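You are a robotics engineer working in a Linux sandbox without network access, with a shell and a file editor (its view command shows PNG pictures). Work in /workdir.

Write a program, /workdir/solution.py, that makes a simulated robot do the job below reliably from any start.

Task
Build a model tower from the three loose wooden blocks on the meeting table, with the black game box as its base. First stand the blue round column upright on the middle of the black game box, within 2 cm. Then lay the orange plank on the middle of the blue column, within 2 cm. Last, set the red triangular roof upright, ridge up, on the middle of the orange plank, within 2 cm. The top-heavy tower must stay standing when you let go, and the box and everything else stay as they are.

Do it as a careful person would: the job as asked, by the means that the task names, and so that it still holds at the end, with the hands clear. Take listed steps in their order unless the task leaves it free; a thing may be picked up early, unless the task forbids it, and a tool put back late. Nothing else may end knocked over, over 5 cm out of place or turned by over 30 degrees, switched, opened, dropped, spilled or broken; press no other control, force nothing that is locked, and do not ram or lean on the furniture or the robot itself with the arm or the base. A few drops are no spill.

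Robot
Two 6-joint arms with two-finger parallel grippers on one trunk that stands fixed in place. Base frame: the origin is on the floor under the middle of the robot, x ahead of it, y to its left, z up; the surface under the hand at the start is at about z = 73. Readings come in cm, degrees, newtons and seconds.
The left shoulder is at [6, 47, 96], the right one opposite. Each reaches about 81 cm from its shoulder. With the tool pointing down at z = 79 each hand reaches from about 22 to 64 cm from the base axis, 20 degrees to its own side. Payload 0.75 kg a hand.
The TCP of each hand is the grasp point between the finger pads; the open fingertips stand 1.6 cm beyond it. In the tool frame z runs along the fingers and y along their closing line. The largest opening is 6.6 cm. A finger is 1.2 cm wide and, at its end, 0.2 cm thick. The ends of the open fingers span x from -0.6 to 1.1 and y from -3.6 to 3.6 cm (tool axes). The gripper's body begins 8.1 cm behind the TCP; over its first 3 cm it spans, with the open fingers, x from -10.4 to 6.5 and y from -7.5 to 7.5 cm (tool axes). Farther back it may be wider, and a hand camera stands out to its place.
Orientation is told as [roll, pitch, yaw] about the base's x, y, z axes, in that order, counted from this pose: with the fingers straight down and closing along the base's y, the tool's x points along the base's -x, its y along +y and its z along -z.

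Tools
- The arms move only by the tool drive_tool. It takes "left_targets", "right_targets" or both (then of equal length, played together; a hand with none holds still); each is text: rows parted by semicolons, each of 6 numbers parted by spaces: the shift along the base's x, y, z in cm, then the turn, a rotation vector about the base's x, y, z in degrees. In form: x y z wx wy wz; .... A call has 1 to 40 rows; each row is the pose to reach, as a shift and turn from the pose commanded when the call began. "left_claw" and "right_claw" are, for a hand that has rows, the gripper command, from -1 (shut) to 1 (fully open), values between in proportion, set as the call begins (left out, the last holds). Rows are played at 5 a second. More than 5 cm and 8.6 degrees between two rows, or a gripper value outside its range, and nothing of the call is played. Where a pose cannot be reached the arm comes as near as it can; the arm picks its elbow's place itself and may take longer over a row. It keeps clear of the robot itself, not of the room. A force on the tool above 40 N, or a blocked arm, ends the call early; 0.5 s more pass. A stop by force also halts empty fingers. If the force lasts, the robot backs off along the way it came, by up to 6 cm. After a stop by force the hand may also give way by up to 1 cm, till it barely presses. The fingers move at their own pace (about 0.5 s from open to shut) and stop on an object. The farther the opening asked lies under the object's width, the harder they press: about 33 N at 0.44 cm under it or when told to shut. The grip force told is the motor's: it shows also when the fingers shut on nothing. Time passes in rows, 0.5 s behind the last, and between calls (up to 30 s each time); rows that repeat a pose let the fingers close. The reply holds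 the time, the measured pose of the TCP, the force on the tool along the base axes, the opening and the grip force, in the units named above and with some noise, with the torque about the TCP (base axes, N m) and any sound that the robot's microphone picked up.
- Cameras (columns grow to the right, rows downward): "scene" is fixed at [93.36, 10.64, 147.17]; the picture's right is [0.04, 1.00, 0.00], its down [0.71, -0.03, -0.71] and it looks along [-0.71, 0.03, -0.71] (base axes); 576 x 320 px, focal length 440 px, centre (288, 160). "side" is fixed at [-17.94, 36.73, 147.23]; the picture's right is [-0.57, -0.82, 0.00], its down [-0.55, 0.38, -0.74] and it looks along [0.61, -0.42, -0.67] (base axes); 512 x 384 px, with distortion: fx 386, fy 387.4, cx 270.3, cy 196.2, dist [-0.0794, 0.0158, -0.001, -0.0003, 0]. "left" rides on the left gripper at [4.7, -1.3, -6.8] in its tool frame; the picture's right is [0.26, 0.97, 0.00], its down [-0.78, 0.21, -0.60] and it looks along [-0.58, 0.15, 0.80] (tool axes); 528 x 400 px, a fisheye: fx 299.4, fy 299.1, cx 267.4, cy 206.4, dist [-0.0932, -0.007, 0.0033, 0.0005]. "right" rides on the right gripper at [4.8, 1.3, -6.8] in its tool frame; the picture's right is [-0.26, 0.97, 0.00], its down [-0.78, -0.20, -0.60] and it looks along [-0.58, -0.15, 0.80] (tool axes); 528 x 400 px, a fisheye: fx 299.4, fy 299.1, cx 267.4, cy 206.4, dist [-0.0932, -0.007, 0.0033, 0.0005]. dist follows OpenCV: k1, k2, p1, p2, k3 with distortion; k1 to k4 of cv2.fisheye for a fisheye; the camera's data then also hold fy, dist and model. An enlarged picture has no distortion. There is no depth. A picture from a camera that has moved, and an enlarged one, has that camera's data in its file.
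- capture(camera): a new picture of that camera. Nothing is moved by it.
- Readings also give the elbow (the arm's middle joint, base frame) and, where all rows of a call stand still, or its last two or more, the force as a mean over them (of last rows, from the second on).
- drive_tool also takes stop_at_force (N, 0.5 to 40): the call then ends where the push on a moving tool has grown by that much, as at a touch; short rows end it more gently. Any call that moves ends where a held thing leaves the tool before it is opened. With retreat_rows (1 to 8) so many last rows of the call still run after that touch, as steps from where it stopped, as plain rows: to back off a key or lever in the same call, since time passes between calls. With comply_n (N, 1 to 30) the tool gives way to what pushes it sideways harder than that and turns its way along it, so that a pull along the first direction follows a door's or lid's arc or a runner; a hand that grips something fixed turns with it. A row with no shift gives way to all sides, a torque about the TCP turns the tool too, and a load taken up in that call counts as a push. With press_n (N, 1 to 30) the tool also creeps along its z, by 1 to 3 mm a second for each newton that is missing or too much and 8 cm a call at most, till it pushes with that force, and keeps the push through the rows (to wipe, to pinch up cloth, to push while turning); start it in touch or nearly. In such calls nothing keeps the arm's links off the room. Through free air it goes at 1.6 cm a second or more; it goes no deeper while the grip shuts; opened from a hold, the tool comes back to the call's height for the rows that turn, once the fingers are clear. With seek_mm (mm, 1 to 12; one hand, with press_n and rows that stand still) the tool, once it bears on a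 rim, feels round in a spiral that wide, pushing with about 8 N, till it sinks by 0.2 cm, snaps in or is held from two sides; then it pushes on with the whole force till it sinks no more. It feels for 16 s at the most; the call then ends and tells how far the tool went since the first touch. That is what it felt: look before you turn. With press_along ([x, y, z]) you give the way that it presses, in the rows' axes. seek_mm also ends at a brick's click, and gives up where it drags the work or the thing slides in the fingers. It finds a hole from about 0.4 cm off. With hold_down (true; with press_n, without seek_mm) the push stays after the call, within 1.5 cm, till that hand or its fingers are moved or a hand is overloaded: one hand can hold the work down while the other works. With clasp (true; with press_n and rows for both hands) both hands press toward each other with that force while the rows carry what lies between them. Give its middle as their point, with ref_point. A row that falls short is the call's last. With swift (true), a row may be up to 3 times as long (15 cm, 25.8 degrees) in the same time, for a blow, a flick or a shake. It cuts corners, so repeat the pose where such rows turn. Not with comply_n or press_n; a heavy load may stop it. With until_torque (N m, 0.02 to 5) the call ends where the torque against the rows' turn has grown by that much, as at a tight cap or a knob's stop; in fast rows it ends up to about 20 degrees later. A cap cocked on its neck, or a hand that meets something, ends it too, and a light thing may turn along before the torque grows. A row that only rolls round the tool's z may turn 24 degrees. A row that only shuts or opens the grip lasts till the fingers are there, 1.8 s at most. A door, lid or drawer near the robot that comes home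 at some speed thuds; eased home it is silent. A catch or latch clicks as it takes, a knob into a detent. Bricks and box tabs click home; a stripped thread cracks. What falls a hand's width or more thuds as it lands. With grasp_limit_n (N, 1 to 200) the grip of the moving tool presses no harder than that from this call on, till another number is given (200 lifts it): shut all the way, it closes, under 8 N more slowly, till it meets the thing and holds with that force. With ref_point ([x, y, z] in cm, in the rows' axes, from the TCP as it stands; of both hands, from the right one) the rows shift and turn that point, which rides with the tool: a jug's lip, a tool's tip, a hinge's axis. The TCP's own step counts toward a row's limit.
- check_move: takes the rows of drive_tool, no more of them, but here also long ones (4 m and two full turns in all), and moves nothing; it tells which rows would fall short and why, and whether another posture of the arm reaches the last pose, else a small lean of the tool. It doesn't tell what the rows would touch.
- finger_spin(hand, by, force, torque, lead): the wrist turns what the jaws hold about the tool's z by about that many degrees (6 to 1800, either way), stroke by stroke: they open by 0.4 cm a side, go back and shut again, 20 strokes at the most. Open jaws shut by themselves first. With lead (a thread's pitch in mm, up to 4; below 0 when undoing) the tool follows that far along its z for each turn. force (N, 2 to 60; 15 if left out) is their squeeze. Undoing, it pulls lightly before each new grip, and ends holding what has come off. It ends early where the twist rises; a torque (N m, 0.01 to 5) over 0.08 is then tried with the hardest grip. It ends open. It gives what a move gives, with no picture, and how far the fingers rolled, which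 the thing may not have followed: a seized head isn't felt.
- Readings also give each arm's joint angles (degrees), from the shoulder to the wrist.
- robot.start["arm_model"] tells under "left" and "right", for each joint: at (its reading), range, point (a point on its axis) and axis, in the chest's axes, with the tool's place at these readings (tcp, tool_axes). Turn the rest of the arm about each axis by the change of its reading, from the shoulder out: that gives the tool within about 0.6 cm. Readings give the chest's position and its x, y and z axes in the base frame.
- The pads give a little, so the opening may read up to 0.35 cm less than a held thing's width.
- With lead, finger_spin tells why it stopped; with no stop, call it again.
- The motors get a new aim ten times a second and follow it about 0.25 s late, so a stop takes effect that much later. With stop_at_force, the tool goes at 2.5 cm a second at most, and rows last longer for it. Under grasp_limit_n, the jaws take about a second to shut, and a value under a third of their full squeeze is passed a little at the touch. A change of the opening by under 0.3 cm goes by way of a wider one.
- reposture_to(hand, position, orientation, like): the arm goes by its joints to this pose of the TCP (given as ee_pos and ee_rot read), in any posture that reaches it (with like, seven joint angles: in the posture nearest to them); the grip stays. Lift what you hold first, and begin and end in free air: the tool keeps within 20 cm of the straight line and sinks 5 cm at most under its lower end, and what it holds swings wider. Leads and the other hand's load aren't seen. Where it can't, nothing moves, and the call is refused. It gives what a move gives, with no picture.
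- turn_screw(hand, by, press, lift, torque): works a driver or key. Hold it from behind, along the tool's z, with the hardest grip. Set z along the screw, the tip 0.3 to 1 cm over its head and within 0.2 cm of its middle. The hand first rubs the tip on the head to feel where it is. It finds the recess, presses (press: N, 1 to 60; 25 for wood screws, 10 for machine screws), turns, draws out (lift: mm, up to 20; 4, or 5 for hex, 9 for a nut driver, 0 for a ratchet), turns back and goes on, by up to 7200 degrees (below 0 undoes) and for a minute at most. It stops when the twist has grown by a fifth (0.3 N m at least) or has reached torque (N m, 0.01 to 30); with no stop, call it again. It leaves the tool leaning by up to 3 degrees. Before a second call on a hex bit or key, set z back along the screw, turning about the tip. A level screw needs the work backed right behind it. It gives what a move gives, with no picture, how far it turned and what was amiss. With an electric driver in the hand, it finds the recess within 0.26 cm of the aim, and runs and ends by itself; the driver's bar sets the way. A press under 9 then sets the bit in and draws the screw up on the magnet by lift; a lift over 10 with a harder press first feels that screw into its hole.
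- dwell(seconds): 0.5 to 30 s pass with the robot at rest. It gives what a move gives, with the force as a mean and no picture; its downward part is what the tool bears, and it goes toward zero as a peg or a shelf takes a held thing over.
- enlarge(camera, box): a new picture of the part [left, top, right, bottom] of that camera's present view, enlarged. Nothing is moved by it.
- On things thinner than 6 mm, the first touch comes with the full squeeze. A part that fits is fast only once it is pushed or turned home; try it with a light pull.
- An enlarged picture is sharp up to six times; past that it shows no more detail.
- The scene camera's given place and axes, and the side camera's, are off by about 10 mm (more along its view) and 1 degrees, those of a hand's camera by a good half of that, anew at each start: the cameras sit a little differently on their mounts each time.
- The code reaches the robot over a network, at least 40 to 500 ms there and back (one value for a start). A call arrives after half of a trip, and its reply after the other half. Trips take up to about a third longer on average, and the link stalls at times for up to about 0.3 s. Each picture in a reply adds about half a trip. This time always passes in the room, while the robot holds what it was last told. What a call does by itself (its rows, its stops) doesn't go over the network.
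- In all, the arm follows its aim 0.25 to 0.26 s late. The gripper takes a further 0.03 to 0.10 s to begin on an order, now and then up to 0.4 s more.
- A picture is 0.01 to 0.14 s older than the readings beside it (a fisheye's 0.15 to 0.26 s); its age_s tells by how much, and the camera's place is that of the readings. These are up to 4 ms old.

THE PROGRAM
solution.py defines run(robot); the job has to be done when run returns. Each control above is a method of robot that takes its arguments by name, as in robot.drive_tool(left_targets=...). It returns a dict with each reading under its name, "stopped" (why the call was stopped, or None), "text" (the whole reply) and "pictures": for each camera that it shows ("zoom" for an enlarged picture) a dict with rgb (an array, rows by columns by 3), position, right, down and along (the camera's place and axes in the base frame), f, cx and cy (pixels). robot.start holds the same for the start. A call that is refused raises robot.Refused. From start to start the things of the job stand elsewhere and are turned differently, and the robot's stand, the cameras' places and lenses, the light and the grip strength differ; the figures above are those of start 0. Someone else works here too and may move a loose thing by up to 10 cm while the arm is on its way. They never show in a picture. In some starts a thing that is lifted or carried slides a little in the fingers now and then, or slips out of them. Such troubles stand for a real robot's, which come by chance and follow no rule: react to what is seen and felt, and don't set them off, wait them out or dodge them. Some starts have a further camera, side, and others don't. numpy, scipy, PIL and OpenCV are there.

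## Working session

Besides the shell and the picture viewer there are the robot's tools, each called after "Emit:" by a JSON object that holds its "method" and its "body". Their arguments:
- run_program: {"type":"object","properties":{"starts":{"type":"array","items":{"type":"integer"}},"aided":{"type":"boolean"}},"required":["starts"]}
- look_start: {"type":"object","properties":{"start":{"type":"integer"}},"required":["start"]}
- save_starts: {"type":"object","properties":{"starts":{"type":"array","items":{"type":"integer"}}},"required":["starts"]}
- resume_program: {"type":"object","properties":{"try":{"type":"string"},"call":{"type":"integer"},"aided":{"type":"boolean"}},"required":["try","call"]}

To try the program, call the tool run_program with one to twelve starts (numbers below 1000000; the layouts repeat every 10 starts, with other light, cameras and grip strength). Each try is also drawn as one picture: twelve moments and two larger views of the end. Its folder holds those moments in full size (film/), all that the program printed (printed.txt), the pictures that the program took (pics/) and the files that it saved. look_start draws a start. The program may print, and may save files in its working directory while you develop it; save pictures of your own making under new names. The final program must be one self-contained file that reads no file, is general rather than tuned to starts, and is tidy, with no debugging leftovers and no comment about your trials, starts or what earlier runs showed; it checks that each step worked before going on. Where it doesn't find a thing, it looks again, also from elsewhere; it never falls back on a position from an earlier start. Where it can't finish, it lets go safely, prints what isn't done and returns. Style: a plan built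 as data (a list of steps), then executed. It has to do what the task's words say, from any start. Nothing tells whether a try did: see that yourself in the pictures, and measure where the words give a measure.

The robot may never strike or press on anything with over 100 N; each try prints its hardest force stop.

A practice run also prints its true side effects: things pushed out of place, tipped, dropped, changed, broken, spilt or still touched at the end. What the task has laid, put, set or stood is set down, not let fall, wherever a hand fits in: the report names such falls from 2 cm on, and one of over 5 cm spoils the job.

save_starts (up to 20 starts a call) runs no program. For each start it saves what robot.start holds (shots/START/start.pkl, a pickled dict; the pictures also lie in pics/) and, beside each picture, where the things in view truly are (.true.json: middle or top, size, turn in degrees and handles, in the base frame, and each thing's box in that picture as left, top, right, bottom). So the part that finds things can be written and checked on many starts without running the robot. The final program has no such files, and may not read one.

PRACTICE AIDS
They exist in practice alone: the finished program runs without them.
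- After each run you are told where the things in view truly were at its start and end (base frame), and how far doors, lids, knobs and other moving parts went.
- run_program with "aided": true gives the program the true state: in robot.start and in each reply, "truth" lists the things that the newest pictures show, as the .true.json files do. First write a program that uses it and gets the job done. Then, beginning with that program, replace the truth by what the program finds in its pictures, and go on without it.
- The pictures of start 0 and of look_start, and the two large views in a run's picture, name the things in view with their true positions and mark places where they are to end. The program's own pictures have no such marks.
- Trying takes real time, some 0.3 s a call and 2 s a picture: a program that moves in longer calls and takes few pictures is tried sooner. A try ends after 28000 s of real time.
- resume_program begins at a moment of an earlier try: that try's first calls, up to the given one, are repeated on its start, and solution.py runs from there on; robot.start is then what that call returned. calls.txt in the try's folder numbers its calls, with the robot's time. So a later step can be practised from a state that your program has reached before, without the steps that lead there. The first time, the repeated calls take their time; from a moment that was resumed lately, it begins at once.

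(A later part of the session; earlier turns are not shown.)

```bash
cd /workdir && cat src/p3_fingers.py src/p4_blocks.py
```

```text
# ---------------------------------------------------------------- the fingers

class Fingers:
    """The outline of both fingers as the hand's camera sees it, in the tool frame."""

    # x, y beyond the pad, z: down the edge that is far from the camera, over the tip, and up again
    OUTLINE = np.array([[-1.76, 0.46, -3.0], [-0.14, 0.03, 1.63], [0.87, 0.03, 1.63], [0.87, 0.2, 1.63],
                        [1.79, 2.22, -3.0]])
    KNUCKLE = np.array([[2.9, 2.6, -4.6], [2.6, 3.0, -6.0], [-1.0, 3.0, -7.5], [-3.0, 0.8, -6.5]])

    def __init__(self, opening):
        self.opening = opening

    def _placed(self, corners, side):
        return (corners + [0, self.opening / 2, 0]) * [1, side, 1]

    def edges(self, view, frame, reach):
        lines = []
        for side in (-1, 1):
            outline = self._placed(self.OUTLINE, side)[::side]
            lines += [along_line(start, end, 0.12, trim=0.05) for start, end in zip(outline, outline[1:])]
        points, tangents = (np.vstack(part) for part in zip(*lines))
        scan = Scan(view, apply(frame, points), tangents @ frame[:3, :3].T, reach)
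        inner, outer = scan.behind(scan.colours), scan.ahead(scan.colours)
        grey = np.clip((0.3 - norm(tint(inner))) / 0.15, 0, 1) * np.clip((170 - inner.mean(-1)) / 60, 0, 1)
        unlike = np.clip(np.maximum(norm(tint(outer)) / 0.25, outer.mean(-1) / 60 - 1.5), 0.2, 1)
        return scan.best(norm(scan.slope), grey * unlike)

    def cover(self, view):
        """Marks the fingers in a view of their own hand."""
        mask = np.zeros(view.fingers.shape, np.uint8)
        for side in (-1, 1):
            corners = self._placed(np.vstack([self.OUTLINE, self.KNUCKLE]), side)
            line = np.vstack([along_line(start, end, 0.2)[0]
                              for start, end in zip(corners, np.roll(corners, -1, axis=0))])
            cv2.fillPoly(mask, [np.int32(view.pixels(apply(view.carrier, line)))], 1)
        view.fingers, view.opening = cv2.dilate(mask, np.ones((5, 5))) > 0, self.opening


def fit_mount(picture, told_mount, opening):
    """Where a hand's camera truly sits, judged by the fingers in its picture, and how sure that is."""
    view, fits = View(picture), []
    for start in np.vstack([np.zeros(3), 0.45 * np.eye(3), -0.45 * np.eye(3)]):
        view.carrier, guess = moved(told_mount, start), Guess(Fingers(opening), np.eye(4))
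        fit(view, [guess], (0.6, 0.6, 0.6, 0.4, 0.4, 0.4), (30, 20, 12, 8, 5, 3, 3))
        fits.append((view.carrier, guess.support))
    return max(fits, key=lambda result: result[1])


# ---------------------------------------------------------------- the blocks

class Block:
    """A convex block. Its frame lies in the middle of its foot, with z up and y across its width."""

    ROUNDING = 0.1

    def __init__(self, name, corners, hues=None, grip_height=None, tumbles=()):
        self.name, self.hues, self.grip_height = name, hues, grip_height
        self.corners = np.array(corners, float)
        self.low, self.high = self.corners.min(0), self.corners.max(0)
        self.width, self.height = self.high[1] - self.low[1], self.high[2]
        self.middle = self.corners.mean(0)
        self.round = len(self.corners) > 8
        self.rests = [rot(turn) for turn in [(0, 0, 0), *tumbles]]
        hull = ConvexHull(self.corners)
        self.planes = np.unique(hull.equations.round(6), axis=0)
        borders = [(*self.corners[np.intersect1d(hull.simplices[one], hull.simplices[other])],
                    hull.equations[one, :3], hull.equations[other, :3])
                   for one, others in enumerate(hull.neighbors) for other in others
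                   if one < other and hull.equations[one, :3] @ hull.equations[other, :3] < 0.999]
        rows = [(point, tangent, first, second) for start, end, first, second in borders
                for point, tangent in zip(*along_line(start, end, 0.25, min(0.2, norm(end - start) / 4)))]
        points, self.tangents, self.first, self.second = (np.array(column) for column in zip(*rows))
        self.flatness = np.sum(self.first * self.second, -1)
        self.cores = points - self.ROUNDING * (self.first + self.second) / (1 + self.flatness[:, None])

    def resting(self, rest, spot, yaw):
        """The pose in which it lies on one of its faces with its middle over a spot of a surface."""
        axes = rot([0, 0, yaw]) @ self.rests[rest]
        middle, bottom = axes @ self.middle, (self.corners @ axes[2]).min()
        return pose(np.asarray(spot) - [middle[0], middle[1], bottom], axes)

    def restings(self, spot):
        """Its distinct poses on a spot, upright and tumbled."""
        return [self.resting(rest, spot, yaw) for rest in range(len(self.rests))
                for yaw in range(0, 1 if self.round and not rest else 360 if self is ROOF and rest else 180, 12)]

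    def stands_round(self, frame):
        return self.round and abs(frame[2, 2]) > 0.9

    def alike(self, frame):
        """The poses that look the same as this one."""
        spins = [rot([0, 0, yaw]) for yaw in range(0, 360, 10 if self.round else 180)]
        if self is not ROOF:
            spins += [spin @ rot([0, 180, 0]) for spin in spins]
        return frame @ pose(self.middle) @ pose(axes=np.array(spins)) @ pose(-self.middle)

    def gap(self, frame, points):
        """About how far the points lie from it."""
        local = apply(inverse(frame), points)
        beyond = np.maximum(self.low - local, local - self.high)
        if self.round:
            beyond[..., :2] = norm(local[..., :2])[..., None] - self.width / 2
        return beyond.max(-1)

    def paint(self, colours):
        """How much the colours look like this block's, from 0 to 1."""
        red, green, blue = np.moveaxis(colours, -1, 0)
        hue = np.degrees(np.arctan2(3 ** 0.5 * (green - blue), 2 * red - green - blue))
        middle, spread, fade = self.hues
        rich = np.ptp(colours, axis=-1) / (colours.max(-1) + 20)
        return np.clip(1 - (abs(wrap(hue - middle)) - spread) / fade, 0, 1) * np.clip(rich / 0.15 - 0.7, 0, 1)

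    def covers(self, frame, eye, points, margin=0.2):
        """Which of the points it hides from the eye."""
        to_local = inverse(frame)
        points = points + 3 * margin * unit(eye - points)
        start = self.planes[:, :3] @ apply(to_local, eye) + self.planes[:, 3] - margin
        end = apply(to_local, points) @ self.planes[:, :3].T + self.planes[:, 3] - margin
        crossing = start / np.where(abs(start - end) < 1e-9, 1e-9, start - end)
        enters = np.where(start > 0, np.where(end < 0, crossing, 2), 0).max(-1)
        leaves = np.where((start <= 0) & (end > 0), crossing, 1).min(-1)
        return enters < leaves

    def outline(self, frame, eye):
        """Points on its visible edges, their directions, and which of them bound its silhouette."""
        sight = unit(self.cores - apply(inverse(frame), eye))
        first, second = np.sum(self.first * sight, -1) < 0, np.sum(self.second * sight, -1) < 0
        rim = first != second
        shown = rim | (first & second & (self.flatness < 0.8))
        across = unit(np.cross(self.tangents, sight))
        sense = np.sign(np.sum(across * (self.first + self.second), -1))[:, None]
        bulge = np.where(rim[:, None], across * sense, unit(self.first + self.second))
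        return (apply(frame, (self.cores + self.ROUNDING * bulge)[shown]),
                (self.tangents * sense)[shown] @ frame[:3, :3].T, rim[shown])

    def edges(self, view, frame, reach):
        points, tangents, rim = self.outline(frame, view.camera[:3, 3])
        scan = Scan(view, points, tangents, reach, self)
        rim = rim[scan.kept, None]
        likeness = self._likeness(scan.behind(scan.colours), scan.ahead(scan.colours), rim)
        return scan.best(norm(scan.slope), likeness)

    def _likeness(self, inner, outer, rim):
        step = norm(inner - outer) / (0.5 * norm(inner + outer) + 40)
        beyond = self.paint(outer)
        return (self.paint(inner) * np.where(rim, 1 - 0.5 * beyond, 0.5 * beyond)
                * np.clip(step / 0.15 - 0.2, 0, 1))

    def looks(self, view, frame):
        """How much of it would show at this pose, how well that is painted, and how it stands out."""
        points, _, rim = self.outline(frame, view.camera[:3, 3])
        middle = apply(frame, self.middle)

        def colours_at(scale):
            spots = middle + scale * (points[rim] - middle)
            pixels = view.pixels(spots)
            return view.sample(pixels), view.shows(pixels, spots) & view.sees(spots, self)

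        inner, shown = (np.concatenate(part) for part in zip(*map(colours_at, (0.2, 0.45, 0.7))))
        outer, around = colours_at(1.35)
        if shown.sum() < 10 or around.sum() < 10:
            return 0.0, 0.0, 0.0
        paint = self.paint(inner[shown])
        glow = np.percentile(paint * inner[shown].max(-1), 70)
        rival = np.percentile((self.paint(outer) * outer.max(-1))[around], 60)
        return shown.mean(), paint.mean(), glow / (rival + 60)

    def search(self, view, frames, radius, count):
        """The best few of the poses, each slid across the view by up to `radius` to fit its edges."""
        grid = np.arange(-radius, radius + 0.01, 0.35)
        slides = np.stack(np.meshgrid(grid, grid), -1).reshape(-1, 2)
        slides = slides[norm(slides) <= radius + 0.01]
        results = []
        for frame in frames:
            points, tangents, rim = (part[::3] for part in self.outline(frame, view.camera[:3, 3]))
            middle = apply(frame, self.middle)
            pixels, scale = view.pixels(points), view.scale(middle)
            way = unit(view.pixels(points + 0.05 * tangents) - pixels)
            outward = np.column_stack([way[:, 1], -way[:, 0]]) * max(1.5, 0.3 * scale)
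            pixels = pixels + scale * slides[:, None]
            likeness = self._likeness(view.sample(pixels - outward), view.sample(pixels + outward), rim)
            shown = view.shows(pixels, points) & view.shows(pixels + outward, points)
            scores = np.sum(likeness * shown, -1) / (shown.sum(-1) + 0.2 * len(points))
            best = np.argmax(scores)
            place = view.on_level(view.pixels(middle) + scale * slides[best], middle[2])
            results.append((scores[best], moved(frame, place - middle)))
        return [frame for _, frame in sorted(results, key=lambda result: -result[0])[:count]]


def cuboid(*spans):
    return np.stack(np.meshgrid(*spans, indexing="ij"), -1).reshape(-1, 3)


COLUMN = Block("blue column",
               [(1.8 * np.cos(a), 1.8 * np.sin(a), z) for a in np.arange(32) * np.pi / 16 for z in (0, 5)],
               hues=(-140, 15, 15), grip_height=2.5, tumbles=[(0, 90, 0)])
PLANK = Block("orange plank", cuboid((-4, 4), (-2, 2), (0, 2)),
              hues=(26, 10, 8), grip_height=1.0, tumbles=[(90, 0, 0), (0, 90, 0)])
ROOF = Block("red roof", [(x, y, z) for x, z in ((-3.5, 0), (3.5, 0), (0, 3.5)) for y in (-2, 2)],
             hues=(-3, 9, 8), grip_height=1.3, tumbles=[(0, 135, 0), (90, 0, 0)])
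BOX = Block("black game box", cuboid((-14, 14), (-9.5, 9.5), (-4, 0)))
PLATE = Block("robot's base plate", cuboid((-19, 19), (-61, 61), (78.3, 83.3)))
LOOSE = (COLUMN, PLANK, ROOF)


@dataclass
class Sighting:
    """A block as fitted in one view."""
    pose: np.ndarray
    carrier: np.ndarray         # where the view's carrier must then have been
    shown: float                # the share of the block that this view can show
    credit: float               # from 0 to 1: how surely it is the block


def surface_slack(block, frame, shift, turn):
    """A resting block may slide and turn; turning doesn't show on an upright column."""
    return shift, shift, 1e-3, 1e-3, 1e-3, 1e-3 if block.stands_round(frame) else turn


def sight(view, block, frames, radius, view_slack=FIRM):
    """The best fit of a resting block within about `radius` of one of these poses."""
    told, sightings = view.carrier, []
    for frame in block.search(view, frames, radius, min(len(frames), 3 + len(frames) // 20)):
        guess = Guess(block, frame, surface_slack(block, frame, min(radius, 1.5), 20))
        fit(view, [guess], view_slack, narrowing(0.7 * view.scale(frame[:3, 3])))
        shown, paint, glow = block.looks(view, guess.pose)
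        credit = guess.support * min(1, paint / 0.8) * np.clip((glow - 0.6) / 0.35, 0, 1)
        credit *= min(1, np.sqrt(shown / 0.8)) * (1 if frame[2, 2] > 0.9 else 0.93)
        sightings.append(Sighting(guess.pose, view.carrier, shown, credit))
        view.carrier = told
    return max(sightings, key=lambda sighting: sighting.credit)


def narrowing(reach):
    """Search ranges in pixels for the rounds of a fit."""
    return tuple(np.geomspace(np.clip(reach, 4, 45), 3, 5).round().astype(int)) + (3,)


def colour_peaks(view, block, middle, half, level, count, cell=0.5):
    """Spots of a level where a patch of the block's size and colour stands out all round."""
    image, shown = top_view(view, middle, half, cell, level + 0.7 * block.height, block)
    value = np.float32(block.paint(image) * np.log(1 + np.ptp(image, axis=-1) / 30))
    weight = cv2.GaussianBlur(np.float32(shown), (0, 0), 0.7 / cell)
    core = cv2.GaussianBlur(value * shown, (0, 0), 0.7 / cell) / (weight + 1e-3)
    angles = np.arange(12) * np.pi / 6
    ring = [np.roll(np.where(weight > 0.3, core, np.nan), np.round(shift).astype(int), (0, 1))
            for shift in 5.5 / cell * np.column_stack([np.cos(angles), np.sin(angles)])]
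    lift = np.sort(np.nan_to_num(core - np.array(ring), nan=0.1), axis=0)[1:6].mean(0) * (weight > 0.5)
    lift = cv2.GaussianBlur(np.float32(lift), (0, 0), 0.8 / cell)
    rows, columns = np.nonzero((lift == cv2.dilate(lift, np.ones((11, 11)))) & (lift > 0.04))
    spots = np.array(middle[:2]) - half + cell * (np.column_stack([columns, rows]) + 0.5)
    return [np.r_[spots[index], level] for index in np.argsort(-lift[rows, columns])[:count]]


def find_block(views, block, lid, believed, decoys):
    """The block's pose that the views agree on best, or None if none convinces.

    It is sought where it is believed to be, and anywhere on the table or on the lid. `decoys` are
    poses in which a close look has failed to find it.
    """
    candidates = []
    for view in views:
        spots = [spot for spot in colour_peaks(view, block, WORK_MIDDLE, 45, TABLE_Z, 8 if block is PLANK else 4)
                 if BOX.gap(lid, spot + UP) > 0]
        spots += [spot for spot in colour_peaks(view, block, lid[:3, 3], 20, LID_Z, 3) if BOX.gap(lid, spot) < 1]
        sightings = [sight(view, block, block.restings(spot), 2.0) for spot in spots]
        sightings.sort(key=lambda sighting: -sighting.credit)
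        candidates += [(sighting.pose, 0.01 * sighting.credit) for sighting in sightings[:2] if sighting.credit > 0.45]
    if believed is not None:
        candidates.append((believed, 0.2))

    def merit(frame):
        checks = [sight(view, block, [frame], 1.05) for view in views]
        votes = sum(max(check.credit - 0.45, -0.15 * check.shown) for check in checks)
        return votes * 0.3 ** sum(norm(frame[:3, 3] - decoy[:3, 3]) < 3 for decoy in decoys)

    rated = [(merit(frame) + bonus, frame) for frame, bonus in candidates]
    score, frame = max(rated, key=lambda pair: pair[0], default=(0, None))
    return frame if score > 0.12 else None
```

```bash
cd /workdir && cat src/p5_room.py src/p6_arm.py
```

```text
# ---------------------------------------------------------------- free space

class Room:
    """Where a hand may be. Space is free from where a camera saw table or floor through it, upward."""

    CELL = 1.5
    LOW, HIGH = np.array([9.0, -63.0, TABLE_Z]), np.array([90.0, 63.0, 116.0])

    def __init__(self):
        marks = [np.arange(low, high, self.CELL) for low, high in zip(self.LOW, self.HIGH)]
        self.cells = np.stack(np.meshgrid(*marks, indexing="ij"), -1)
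        self.ground = self.cells[:, :, 0]
        self.free = self.cells[..., 0] < PLATE.high[0] + 5
        self.taken = np.zeros(self.ground.shape[:2], bool)      # some other thing was seen there
        self.wood = np.zeros_like(self.taken)                   # the table's top was seen there
        self.danger = np.zeros(self.free.shape)

    def add(self, view):
        """Takes in a view; the known things that screen it count as free, as they are avoided anyway."""
        wood, bare, coloured = self._classify(view)
        pixels = view.pixels(self.cells)
        shown = view.shows(pixels)
        column, row = np.moveaxis(np.clip(pixels + 0.5, 0, view.size - 1).astype(int), -1, 0)
        self.free |= shown & bare[row, column] & (self.cells[..., 2] < view.camera[2, 3] - 3)
        on_ground = shown[..., 0] & view.sees(self.ground)
        self.wood |= on_ground & wood[row, column][..., 0]
        self.taken |= on_ground & coloured[row, column][..., 0]
        for block, frame in view.screens.items():
            self.free[..., 0] |= block.gap(frame, self.ground) < 1.5
        filled = ~np.logical_or.accumulate(self.free, axis=2)
        self.danger = gaussian_filter(filled * np.where(self.taken, 1.0, 0.3)[..., None], 1.0)

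    def danger_at(self, points):
        index = np.moveaxis((points - self.LOW) / self.CELL, -1, 0)
        return map_coordinates(self.danger, index, order=1, mode="nearest")

    def spots(self, poses):
        """Places on the table with room for a block and a hand."""
        inland = distance_transform_edt(np.pad(self.wood, 1))[1:-1, 1:-1] * self.CELL
        spots = self.ground[::2, ::2][inland[::2, ::2] > 5.5]
        for block, frame in poses.items():
            spots = spots[block.gap(frame, spots) > 6.0]
        return spots

    @staticmethod
    def _classify(view):
        """The pixels that show the table's wood, those that show table or floor, and all but greys."""
        red, green, blue = np.moveaxis(cv2.GaussianBlur(view.rgb, (0, 0), 1.5), -1, 0)
        redness = (red - green) / (red + 20)
        wood = (redness > 0.27) & (redness < 0.47) & (green > blue)
        level = np.percentile(red[wood], 60) if wood.any() else 255
        bare = (redness / 0.37 + 0.8 * blue / level > 1.05) & (redness < 0.47) & ~view.fingers
        bare = cv2.morphologyEx(np.uint8(bare), cv2.MORPH_CLOSE, np.ones((3, 3)))
        count, parts = cv2.connectedComponents(cv2.morphologyEx(bare, cv2.MORPH_OPEN, np.ones((5, 5))))
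        on_table = np.bincount(parts[wood], minlength=count) > 0.015 * wood.size
        bare = on_table[parts] & (parts > 0)
        return wood & bare, bare, abs(red - blue) > 0.2 * (red + 20)


# ---------------------------------------------------------------- the arms

PINCH = np.array([0.35, 0.0, 1.1])      # where the fingertips grip, in the tool frame
WRIST = np.array([0.0, 0.0, -20.0])
ARM_LENGTH = 60.6                       # from the shoulder to the wrist
FULLY_OPEN = 6.6
SAG = 2.0                               # how far the tool trails below its command when it rises
HAND_BODY = np.vstack([cuboid((-3.5, 0, 3.5), np.linspace(-7.5, 7.5, 6), (-12, -8.1)),
                       cuboid((-10.4, -7), (-3, 0, 3), (-14, -11, -8.1)),
                       cuboid((3.5, 6.2), (-3, 0, 3), (-10, -6.7)),
                       cuboid((-3.5, 3.5), (-3.5, 0, 3.5), (-23, -19, -15.5))])
FINGER_BODY = np.array([[-0.14, 0.3, 1.63], [0.87, 0.3, 1.63], [-1.0, 0.3, -0.7], [1.3, 1.3, -0.7],
                        [-1.8, 0.5, -3.0], [1.8, 2.3, -3.0], [-3.0, 0.8, -5.5], [3.0, 3.1, -5.5]])


def posture(shoulder, poses):
    """For poses of a tool: the arm's stretch, the wrist's three angles and points of the forearm."""
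    wrist, fingers = apply(poses, WRIST), poses[..., :3, 2]
    line, stretch = unit(wrist - shoulder), norm(wrist - shoulder)
    level = unit(np.cross(UP, line))
    bend = np.arccos(np.minimum(stretch / ARM_LENGTH, 1))[..., None]
    forearm = line * np.cos(bend) + np.cross(level, line) * np.sin(bend)
    hinge = unit(np.cross(forearm, fingers))
    angles = (angle_about(forearm, level, hinge), angle_about(hinge, forearm, fingers),
              angle_about(fingers, hinge, poses[..., :3, 1]))
    points = [wrist - back * forearm + 3 * (side * level - UP) for back in (5, 10, 15) for side in (-1, 1)]
    return stretch, angles, np.stack(points, -2)


def hand_pose(pinch, yaw, lean):
    """The tool's pose with the fingertips at a point, facing `yaw` and leaning forward by `lean`."""
    return pose(pinch, rot([0, 0, yaw]) @ rot([0, -lean, 0]) @ FINGERS_DOWN) @ pose(-PINCH)


def blend(start, end, shares, anchor=PINCH, spin=0.0):
    """Poses between two poses; the anchor goes straight, and `spin` adds a full turn either way."""
    yaw = wrap(bearing(end[:3, 1]) - bearing(start[:3, 1])) + spin
    rest = turn_of(rot([0, 0, -yaw]) @ end[:3, :3] @ start[:3, :3].T)
    shares = np.asarray(shares, float)[:, None]
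    axes = rot(shares * yaw * UP) @ rot(shares * rest) @ start[:3, :3]
    return pose((1 - shares) * apply(start, anchor) + shares * apply(end, anchor), axes) @ pose(-anchor)


def paced(path, stride, turn):
    """The path in even steps, no longer than `stride` cm and `turn` degrees."""
    steps = np.array([step_between(*pair) for pair in zip(path, path[1:])])
    ticks = np.r_[0, np.cumsum(np.maximum(norm(steps[:, :3]) / stride, norm(steps[:, 3:]) / turn) + 1e-6)]
    count = int(np.ceil(ticks[-1]))
    places = np.interp(np.linspace(0, ticks[-1], count + 1), ticks, np.arange(len(path)))
    starts = np.minimum(places.astype(int), len(steps) - 1)
    return np.array([moved(path[start], steps[start] * (place - start)) for start, place in zip(starts, places)])


class Hand:
    """One arm with its gripper and camera. Its poses are true ones, as far as pictures have told."""

    def __init__(self, robot, side):
        self.robot, self.side = robot, side
        self.sign = 1 if side == "left" else -1
        self.shoulder = np.array([6.0, 47.0 * self.sign, 96.0])
        self.roll = 0.0                 # of the true tool against its reading, about its own z
        self.offset = np.zeros(6)       # the remaining shift and turn against its reading
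        self.lead = np.zeros(6)         # of the command against the reading
        self.load = None                # the block that it holds
        self.hold = None                # that block's pose in the tool frame
        self.parked = False
        self._read(robot.start)
        self.mount = None
        self.mounts = []                # the camera's place as judged from pictures of the open fingers

    @property
    def pose(self):
        return moved(self.reading @ pose(axes=rot(self.roll * UP)), self.offset)

    def learn(self, true_pose):
        """Takes in where a picture has shown the tool to be."""
        self.roll += step_between(self.pose, true_pose)[3:] @ self.reading[:3, 2]
        self.offset = step_between(self.reading @ pose(axes=rot(self.roll * UP)), true_pose)

    def calibrate(self, picture):
        told = inverse(self.reading) @ told_pose(picture)
        mount, support = fit_mount(picture, told, self.opening)
        self.mounts.append((step_between(told, mount), support ** 8))
        steps, weights = zip(*self.mounts)
        self.mount = moved(told, np.average(steps, 0, np.add(weights, 1e-6)))

    def capture(self):
        self._read(self.robot.dwell(seconds=0.5))
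        return self.robot.capture(camera=self.side)["pictures"][self.side]

    def view(self, picture):
        view = View(picture, self.pose, self.mount)
        Fingers(self.opening).cover(view)
        return view

    def follow(self, path):
        """Moves along a path through free air, and comes to rest on or a little above its end."""
        path = paced(path, *((1.6, 5.0) if self.load else (2.5, 7.0)))[1:]
        start = moved(self.reading, self.lead)
        shares = np.linspace(1, 0, len(path) + 1)[1:]
        leads = np.outer(shares, self.lead * [1, 1, 0, 1, 1, 1]) + [0, 0, SAG, 0, 0, 0]
        commands = [moved(self._as_read(frame), lead) for frame, lead in zip(path, leads)]
        for first in range(0, len(commands), 24):
            batch = commands[first:first + 24]
            self._drive([step_between(start, command) for command in batch])
            start = batch[-1]
            if norm(self.reading[:3, 3] - start[:3, 3]) > 5:
                raise Trouble(f"the {self.side} arm fell short of its path")

    def ease(self, goal, stride=1.0, tolerance=0.15, tries=3):
        """Closes in on a pose in short steps, each corrected by the readings."""
        count = int(np.ceil(norm(apply(goal, PINCH) - apply(self.pose, PINCH)) / stride + 1e-6))
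        for index, stage in enumerate(blend(self.pose, goal, np.minimum(np.arange(count + tries) + 1, count) / count)):
            miss = step_between(self.reading, self._as_read(stage))
            if index >= count and norm(miss[:3]) < tolerance and norm(miss[3:]) < 1.2:
                break
            if norm(miss[:3]) > stride + 5:
                raise Trouble(f"the {self.side} arm does not follow")
            rows = int(max(norm(miss[:3]) / 1.0, norm(miss[3:]) / 3.0)) + 1
            self._drive([miss * (row + 1) / rows for row in range(rows)])

    def touch_down(self, gap):
        """Sinks by about the gap, and on in small steps till the held block is felt to rest."""
        self._drive([-max(gap - 0.1, 0) * np.eye(6)[2]])
        for _ in range(5):
            height = self.reading[2, 3]
            self._drive([-0.2 * np.eye(6)[2]])
            if height - self.reading[2, 3] < 0.1:
                return

    def shut(self):
        self._drive(np.zeros((5, 6)), claw=-1)

    def release(self):
        self.load = self.hold = None
        self._drive(np.zeros((4, 6)), claw=1)

    def _as_read(self, true_pose):
        return moved(true_pose, -self.offset) @ pose(axes=rot(-self.roll * UP))

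    def _drive(self, rows, claw=None):
        command = moved(moved(self.reading, self.lead), rows[-1])
        order = {f"{self.side}_targets": "; ".join(" ".join(f"{value:.3f}" for value in row) for row in rows)}
        if claw is not None:
            order[f"{self.side}_claw"] = claw
        self.parked = False
        try:
            reply = self.robot.drive_tool(**order)
        except self.robot.Refused as refusal:
            raise Trouble(f"a move was refused: {refusal}") from refusal
        self._read(reply)
        self.lead = np.clip(step_between(self.reading, command), [-1.2, -1.2, -1, -4, -4, -4], [1.2, 1.2, 3, 4, 4, 4])
        if reply["stopped"]:
            self.lead = np.zeros(6)
            raise Trouble(f"the {self.side} arm was stopped: {reply['stopped']}")
        if self.load and self.opening < 1.5:
            raise Trouble(f"the {self.load.name} is no longer between the fingers")

    def _read(self, reply):
        turn = Rotation.from_euler("xyz", reply[f"{self.side}_ee_rot"], degrees=True).as_matrix()
        self.reading = pose(reply[f"{self.side}_ee_pos"], turn @ FINGERS_DOWN)
        self.opening = float(reply[f"{self.side}_grip_width"])
```

```bash
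cd /workdir && cat src/p7_plan.py; cat src/rec.py; cat dev.py t_looks.py
```

```text
# ---------------------------------------------------------------- choosing grips and paths

UNFIT = 100.0                           # the cost of anything that can't be done
RELAY_COST = 4.0                        # of putting a block down on the way and gripping it anew
STAND_OFF = pose([1.5, 0, -8.0])        # from a grip to where the hand looks at it, in the tool frame
HOVER = 4.0                             # how high over its place a block is first held


def excess(value, fine, limit, weight):
    """A cost that grows from nothing at `fine` to `weight` at `limit`, past which it is unfit."""
    share = np.maximum((value - fine) / (limit - fine), 0)
    return weight * share ** 2 + UNFIT * (share > 1)


@dataclass
class Leg:
    """One carry: a hand takes a block with a grip (the tool in the block's frame) and puts it down."""
    hand: Hand
    block: Block
    grip: np.ndarray
    spot: np.ndarray            # a pose on the table to put it down in; None for the tower
    cost: float


class Planner:
    """Weighs poses of a hand by the arm's reach and by their distance from things."""

    def __init__(self, hands, poses, room):
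        self.hands, self.poses, self.room = hands, poses, room

    def cost(self, hand, tools, aside=None):
        """The cost of each pose of the tool. `aside` is a block that the fingers are meant to reach."""
        stretch, (roll, pitch, twist), forearm = posture(hand.shoulder, tools)
        cost = (excess(stretch, 53.5, 58.5, 3) + excess(stretch, 32, 26, 2) + excess(abs(roll), 45, 100, 2)
                + excess(pitch, 30, 14, 2) + excess(pitch, 105, 120, 2) + excess(abs(twist), 40, 168, 0.8))
        chosen = cost < UNFIT
        tools = tools[chosen]
        fingers = FINGER_BODY + [0, FULLY_OPEN / 2, 0]
        fingers = apply(tools, np.vstack([fingers, fingers * [1, -1, 1]]))
        body = apply(tools, HAND_BODY)
        extra = excess(self._gap(body, aside), 3.5, 0.8, 2) + excess(self._gap(fingers, aside), 1.5, 0.1, 1.2)
        extra += 12 * self.room.danger_at(np.concatenate([fingers, body], -2)).max(-1) ** 1.5
        extra += 3 * self.room.danger_at(forearm[chosen]).max(-1) ** 1.5
        cost[chosen] += extra
        return cost

    def _gap(self, points, aside=None):
        gap = points[..., 2].min(-1) - TABLE_Z
        for block, frame in self.poses.items():
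            if block is not aside:
                gap = np.minimum(gap, block.gap(frame, points).min(-1))
        return gap

    def approach_cost(self, hand, tools, block, putting):
        """The cost of taking a block at each pose of the tool, or of putting it down there."""
        cost = np.full(tools.shape[:-2], 3 * UNFIT)
        lean = tilt_of(-tools[..., :3, 2])
        possible = (lean < 56) & (abs(tools[..., 2, 1]) < 0.2)
        tools = tools[possible]
        stages = [tools, tools @ STAND_OFF] + [moved(tools, HOVER * UP)] * putting
        costs = np.array([self.cost(hand, stage, block) for stage in stages])
        cost[possible] = 0.6 * costs[0] + 0.4 * costs.max(0) + 0.6 * (lean[possible] / 45) ** 4
        return cost

    def places(self, block, base):
        """The poses of a block on the middle of its base, and the cost of each."""
        middle = apply(self.poses[base], [0, 0, base.height])
        yaws = np.arange(0, 360, 10.0)
        frames = pose(middle, rot(np.outer(yaws + bearing(self.poses[base][:3, 0]), UP)))
        cost = 1.0 * np.sin(np.radians(yaws)) ** 2 * (base is PLANK)
        if block is not ROOF:
            upside_down = pose(block.height * UP, rot([0, 180, 0]))
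            frames, cost = np.concatenate([frames, frames @ upside_down]), np.tile(cost, 2)
        return frames, cost

    @staticmethod
    def grips(block):
        """Grips across the block's width at every lean, and their costs. A skew one is a last resort."""
        skews = [0] if block.round else [0, -12, 12, -22, 22, -32, 32]
        choices = [(skew, lean) for skew in skews for lean in np.arange(-180, 180, 7.5) if skew == 0 or abs(lean) < 56]
        grips = np.array([hand_pose(block.grip_height * UP, skew, lean) for skew, lean in choices])
        return grips, np.array([0.4 * (skew != 0) + abs(skew) / 9 for skew, _ in choices])

    def next_leg(self, block, base):
        """The carry to the tower; or to a spot of the table, where that makes the rest much easier.

        With no base, it is the carry to the handiest spot of the table.
        """
        grips, grip_cost = self.grips(block)
        sources = block.alike(self.poses[block])
        takes = [self.approach_cost(hand, sources[:, None] @ grips, block, False) + grip_cost for hand in self.hands]
        puts = np.zeros((len(self.hands), len(grips)))
        if base:
            frames, frame_cost = self.places(block, base)
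            puts = np.array([(self.approach_cost(hand, frames[:, None] @ grips, block, True)
                              + frame_cost[:, None]).min(0) for hand in self.hands])

        def best_leg(onward, spot):
            costs = np.array(takes) + onward[:, None]
            side, source, grip = np.unravel_index(np.argmin(costs), costs.shape)
            return Leg(self.hands[side], block, inverse(self.poses[block]) @ sources[source] @ grips[grip],
                       spot, costs.min())

        legs = [best_leg(puts, None)] if base else []
        if not legs or legs[0].cost > RELAY_COST + 1:
            for spot in self._table_poses(block):
                alike = block.alike(spot)[:, None] @ grips
                there = np.array([self.approach_cost(hand, alike, block, True).min(0) for hand in self.hands])
                legs.append(best_leg(there + (there + grip_cost + puts).min() + RELAY_COST, spot))
        leg = min(legs, key=lambda leg: leg.cost, default=None)
        if leg is None or leg.cost >= UNFIT:
            raise Trouble(f"neither hand can get at the {block.name} and take it to its place")
        return leg

    def _table_poses(self, block):
        others = {other: frame for other, frame in self.poses.items() if other is not block}
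        spots = self.room.spots(others)
        reach = np.max([norm(spots - hand.shoulder) for hand in self.hands], 0)
        spots = spots[np.argsort(reach + 0.3 * norm(spots - self.poses[block][:3, 3]))[:60:2]]
        return [block.resting(0, spot, yaw) for spot in spots for yaw in ([0] if block.round else range(0, 180, 30))]

    def aside(self, block):
        """Poses for a block that is only to be put down somewhere on the table."""
        spots = self.room.spots(self.poses)[::3]
        return np.array([block.resting(rest, spot, yaw) for spot in spots
                         for rest in range(len(block.rests)) for yaw in range(0, 360, 30)]).reshape(-1, 4, 4)

    def best_place(self, hand, frames, frame_cost=0.0):
        """Of the poses for the block in the hand, the handiest; None if none can be reached."""
        tools = frames @ inverse(hand.hold)
        yaw = wrap(bearing(tools[:, :3, 1]) - bearing(hand.pose[:3, 1]))
        cost = self.approach_cost(hand, tools, hand.load, True) + frame_cost + 0.3 * abs(yaw) / 180
        return frames[np.argmin(cost)] if np.any(cost < UNFIT) else None

    def route(self, hand, goal):
        """The best path to a pose: up or back, across at some height, straight or in a bow, and down."""
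        start, shares = hand.pose, np.linspace(0, 1, 25)
        side = np.cross(UP, unit(goal[:3, 3] - start[:3, 3]))
        heights = np.arange(min(apply(start, PINCH)[2], apply(goal, PINCH)[2]), 104, 2.5)
        paths = []
        for back, spin, anchor in product((0, 6), (0, 360, -360), (PINCH, WRIST)):
            direct = blend(start @ pose(-back * UP), goal, shares, anchor, spin)
            if abs(np.diff(posture(hand.shoulder, direct)[1][2])).max() > 180:
                continue
            for bow, height in product((0, -7, 7, -14, 14), heights if len(heights) else [0]):
                across = direct.copy()
                across[:, :3, 3] += bow * np.outer(np.sin(np.pi * shares), side)
                across[:, 2, 3] += np.maximum(0, height - apply(across, PINCH)[:, 2])
                across = self._within_reach(hand, across)
                paths.append(np.concatenate([blend(start, direct[0], [0, 0.5]), blend(direct[0], across[0], [0, 0.33, 0.67]),
                                             across, blend(across[-1], goal, [0.33, 0.67, 1])]))
        if not paths:
            raise Trouble(f"the {hand.side} wrist can't turn that far")
        paths = np.array(paths)
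        cost = self.cost(hand, paths)
        front = apply(paths, [PINCH + [0, 3.5, 0.5], PINCH + [0, -3.5, 0.5]])
        if hand.load:
            front = apply(paths @ hand.hold, hand.load.cores[::len(hand.load.cores) // 30])
            cost += 12 * self.room.danger_at(front).max(-1) ** 1.5
        cost += excess(self._gap(front), 3.5, -0.5, 8)
        travelled = np.cumsum(norm(np.diff(apply(paths, [PINCH, WRIST]), axis=1)).mean(-1), -1)
        steps = np.diff(travelled, prepend=0)
        amid = (travelled > 3) & (travelled < travelled[:, -1:] - 3)
        total = 0.04 * np.sum((cost[:, 1:] + 0.6) * steps, -1) + 0.3 * np.max(cost[:, 1:] * amid, -1)
        best = np.argmin(total)
        self.last_route = cost[best, 1:] * amid[best], total[best]
        if np.max(cost[best, 1:] * amid[best]) >= UNFIT:
            raise Trouble(f"there is no free path for the {hand.side} hand")
        return paths[best]

    @staticmethod
    def _within_reach(hand, tools):
        line = apply(tools, WRIST) - hand.shoulder
        pulled = tools.copy()
        pulled[:, :2, 3] -= np.maximum(0, norm(line) - 58.0)[:, None] * unit(line[:, :2])
        return pulled




# ================================================================ development recorder
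import pickle, time, traceback
np.set_printoptions(precision=2, suppress=True, linewidth=200)
LOG = []; TRUTH = {}; CLOCK = [0]
NAMES = {'toy column': COLUMN, 'toy plank': PLANK, 'toy roof': ROOF, 'game box': BOX}
class Rec:
    def __init__(s, r): s._r = r; s.start = r.start; s.Refused = r.Refused
    def __getattr__(s, k):
        f = getattr(s._r, k)
        def g(**a):
            rep = f(**a); LOG.append(('call', k, a, rep)); CLOCK[0] += 1
            if 'truth' in rep and k == 'capture':
                TRUTH.clear(); TRUTH.update({NAMES[t['name']]: t for t in rep['truth'] if t['name'] in NAMES and (t['name'] != 'game box' or t['size'][0] == 28)})
            if k == 'drive_tool' and ('sound' in rep or 'heard' in rep['text']): say('   sound', rep.get('sound'), [l for l in rep['text'].split('\n') if 'heard' in l])
            return rep
        return g
def say(*a): print('%3d' % CLOCK[0], *a, flush=True)
def _desc(h, t):
    st, an, _ = posture(h.shoulder, t); yaw = bearing(t[:3, 1]) - 90; lean = np.degrees(np.arcsin(t[:3, 2] @ rot([0, 0, yaw])[:, 0]))
    return f'{apply(t, PINCH).round(1)} yaw {wrap(yaw):.0f} lean {lean:.0f} d {st:.1f} q {np.round(an)}'
def _cmp(sc, block, frame):
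    if block not in TRUTH: return ''
    t = TRUTH[block]; c = apply(frame, (block.low + block.high) / 2)
    if BOX in TRUTH:
        b = TRUTH[BOX]; c = apply(pose([*b['centre'][:2], 77], rot([0, 0, b['yaw']])) @ inverse(sc.poses[BOX]), c)
    return f"err{'' if BOX in TRUTH else '(abs)'} {c - t['centre']} tilt {tilt_of(frame[:3, 2]):.1f}/{t['tilt']}"
def wrapm(cls, name, after):
    f = getattr(cls, name)
    def g(self, *a, **k):
        r = f(self, *a, **k); after(self, r, *a, **k); return r
    setattr(cls, name, g)
_look = Scene.look
def look(sc, hand):
    sc.last_lid = sc.last_load = None
    st = dict(side=hand.side, roll=hand.roll, offset=hand.offset, mount=hand.mount, load=hand.load and hand.load.name, hold=hand.hold, poses={b.name: p for b, p in sc.poses.items()})
    try: r = _look(sc, hand)
    finally:
        st.update(reading=hand.reading, opening=hand.opening, after=hand.pose, hold2=hand.hold); LOG.append(('look', st))
    L = sc.last_lid
    say(f'   look {hand.side[0]} aligned {r[1]}', f'{L.found}/{L.sought}' if L else '-', f'roll {hand.roll:.1f} off {hand.offset.round(1)}',
        f'load {sc.last_load.support:.2f} w {hand.opening:.2f} mid {apply(hand.hold, hand.load.middle)} ' + _cmp(sc, hand.load, hand.pose @ hand.hold) if hand.load else '')
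    return r
Scene.look = look
wrapm(Scene, 'inspect', lambda sc, r, hand, block, *a: (LOG.append(('inspect', block.name, sc.last_sighting.pose, sc.last_sighting.carrier, sc.last_sighting.credit)), say(f'     inspect {block.name} {r} credit {sc.last_sighting.credit:.2f} shown {sc.last_sighting.shown:.2f} pinch {apply(inverse(sc.last_sighting.pose) @ hand.pose, PINCH)}', _cmp(sc, block, sc.last_sighting.pose))))
wrapm(Scene, 'survey', lambda sc, r, *a: say('survey', {b.name[-6:]: (p[:3, 3].round(1).tolist(), round(bearing(p[:3, 0])), round(tilt_of(p[:3, 2]))) for b, p in sc.poses.items() if b is not PLATE}))
wrapm(Planner, 'next_leg', lambda pl, leg, *a: say(f'LEG {leg.block.name} {leg.hand.side} cost {leg.cost:.1f} skew {0 if leg.block.round else wrap(bearing(leg.grip[:3, 1]) - 90, 180):.0f}', _desc(leg.hand, pl.poses[leg.block] @ leg.grip), '' if leg.spot is None else f'RELAY {leg.spot[:2, 3]}'))
wrapm(Planner, 'best_place', lambda pl, f, hand, *a: say('  place', None if f is None else _desc(hand, f @ inverse(hand.hold))))
wrapm(Planner, 'route', lambda pl, p, hand, goal: (LOG.append(('route', hand.side, p)), say(f'  route {hand.side[0]} worst {pl.last_route[0].max():.1f} top {apply(p, PINCH)[:, 2].max():.0f}')))
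wrapm(Hand, 'ease', lambda h, r, goal, *a, **k: say('     eased, miss', step_between(h.pose, goal).round(2)))
wrapm(Hand, 'shut', lambda h, r: say('   shut', h.opening))
wrapm(Builder, '_lower', lambda b, r, hand, frame, *a: say('   lowered', r, 'miss,gap,tilt', np.array(b.last_lower), 'end', apply(hand.pose @ hand.hold, hand.load.middle) - apply(frame, hand.load.middle)))
wrapm(Builder, 'put', lambda b, r, *a: say('  put', r, [round(float(b.scene.offset(s.block, s.base)), 2) for s in PLAN]))
_run = run
def run(robot):
    LOG.append(('start', robot.start))
    try: _run(Rec(robot))
    except Exception: traceback.print_exc(file=__import__('sys').stdout)
    finally:
        say('cpu', round(time.process_time()))
        pickle.dump(LOG, open('log.pkl', 'wb'))
import glob, pickle, json, sys
src=''.join(open(f).read() for f in sorted(glob.glob('/workdir/src/p[0-9]*.py')))
exec(compile(src,'/workdir/all_src.py','exec')); open('/workdir/all_src.py','w').write(src)
np.set_printoptions(precision=2,suppress=True,linewidth=200)
def load(n):
    s=pickle.load(open(f'/workdir/shots/{n}/start.pkl','rb')); T={}
    for f in glob.glob(f'/workdir/shots/{n}/pics/*.true.json'):
        for t in json.load(open(f))['things']:
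            if t['name']=='game box' and t['size'][0]!=28: continue
            T[t['name']]=t
    return s,T
def true_lid(T):
    t=T['game box']; return pose([*t['centre'][:2],77],rot([0,0,t['yaw']]))
def rpose(r,h): return pose(r[h+'_ee_pos'],Rotation.from_euler('xyz',r[h+'_ee_rot'],degrees=True).as_matrix()@FINGERS_DOWN)
def grid(ims,nc,w,path='/workdir/view/a.png'):
    ims=[cv2.resize(np.clip(a,0,255).astype(np.uint8),(w,int(a.shape[0]*w/a.shape[1])),interpolation=cv2.INTER_AREA) for a in ims]
    h=max(a.shape[0] for a in ims)
    ims=[np.pad(a,((0,h-a.shape[0]),(0,0),(0,0))) for a in ims]
    while len(ims)%nc: ims.append(ims[0]*0)
    cv2.imwrite(path,np.vstack([np.hstack(ims[i:i+nc]) for i in range(0,len(ims),nc)])[...,::-1])
def draw(view,guesses,label='',k=2):
    im=cv2.resize(view.rgb,None,fx=k,fy=k); im=np.clip(im,0,255).astype(np.uint8)
    cs,_=cv2.findContours(np.uint8(view.fingers),cv2.RETR_LIST,cv2.CHAIN_APPROX_SIMPLE)
    cv2.drawContours(im,[c*k for c in cs],-1,(0,255,255),1)
    for g in guesses:
        e=g.shape.edges(view,g.pose,3)
        for p,o,w in zip(view.pixels(e.points),e.offsets,e.weights):
            cv2.circle(im,tuple(np.int32((p+.5)*k)),2,(0,255,0) if abs(o)<1.5 and w>.15 else (255,0,255),-1)
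    cv2.putText(im,label,(5,30),0,1,(255,255,0),2)
    return im

BL={'toy column':COLUMN,'toy plank':PLANK,'toy roof':ROOF}
def true_block(t): return pose([*t['centre'][:2],t['foot_top_z'][0]],rot([0,0,t['yaw']]))
def start_view(s,c):
    p=s['pictures'][c]
    if c in('left','right'):
        Tr=rpose(s,c); M,sup=fit_mount(p,inverse(Tr)@told_pose(p),6.61)
        v=View(p,Tr,M); Fingers(6.61).cover(v); return v
    return View(p)

NB={b.name:b for b in (*LOOSE,BOX,PLATE)}
def looks_of(run):
    """yields dict(call, picture, state, truth, inspect) for each look of a run"""
    log=pickle.load(open(glob.glob(f'/workdir/runs/{run}*/log.pkl')[0],'rb')); out=[]; n=0; pic=None
    for e in log:
        if e[0]=='call':
            n+=1
            if e[1]=='capture': pic=e[3]['pictures'][e[2]['camera']]; tr=e[3].get('truth')
        elif e[0]=='look': out.append(dict(call=n,pic=pic,st=e[1],truth=tr,inspect=None))
        elif e[0]=='inspect': out[-1]['inspect']=e[1:]
    return out
def view_of(L,after=True):
    st=L['st']; c=st['after'] if after else moved(st['reading']@pose(axes=rot(st['roll']*UP)),st['offset'])
    v=View(L['pic'],c,st['mount']); Fingers(st['opening']).cover(v); v.screens={NB[k]:p for k,p in st['poses'].items()}
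    if st['load']: v.held=NB[st['load']],st['hold2']
    return v
def draw(view,guesses,label='',k=2,gamma=.7):
    im=cv2.resize(255*(np.clip(view.rgb,0,255)/255)**gamma,None,fx=k,fy=k).astype(np.uint8)
    cs,_=cv2.findContours(np.uint8(view.fingers),cv2.RETR_LIST,cv2.CHAIN_APPROX_SIMPLE)
    cv2.drawContours(im,[c*k for c in cs],-1,(0,255,255),1)
    for g in guesses:
        e=g.shape.edges(view,g.pose,4); tol=np.maximum(1.5,.09*view.scale(e.points))
        for p,o,w,t in zip(view.pixels(e.points),e.offsets,e.weights,tol):
            cv2.circle(im,tuple(np.int32((p+.5)*k)),2,(0,255,0) if abs(o)<t and w>.15 else (255,255,0) if w>.15 else (255,0,255),-1)
    cv2.putText(im,label,(5,30),0,1,(255,255,0),2)
    return im
from dev import *
want=[int(a) for a in sys.argv[2:]]; ims=[]
for L in looks_of(sys.argv[1]):
    if L['call'] not in want: continue
    v=view_of(L); st=L['st']; ins=L['inspect']; extra=[]
    im=None
    gs=[Guess(LID,v.screens[BOX])]
    if st['load']: gs.append(Guess(NB[st['load']],v.carrier@st['hold2']))
    if ins: gs.append(Guess(NB[ins[0]],v.carrier@inverse(ins[2])@ins[1])); print(L['call'],ins[3],gs[-1].shape.looks(v,gs[-1].pose))
    ims.append(draw(v,gs,str(L['call'])))
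grid(ims,3 if len(ims)>4 else 2,660 if len(ims)>4 else 1000)
```

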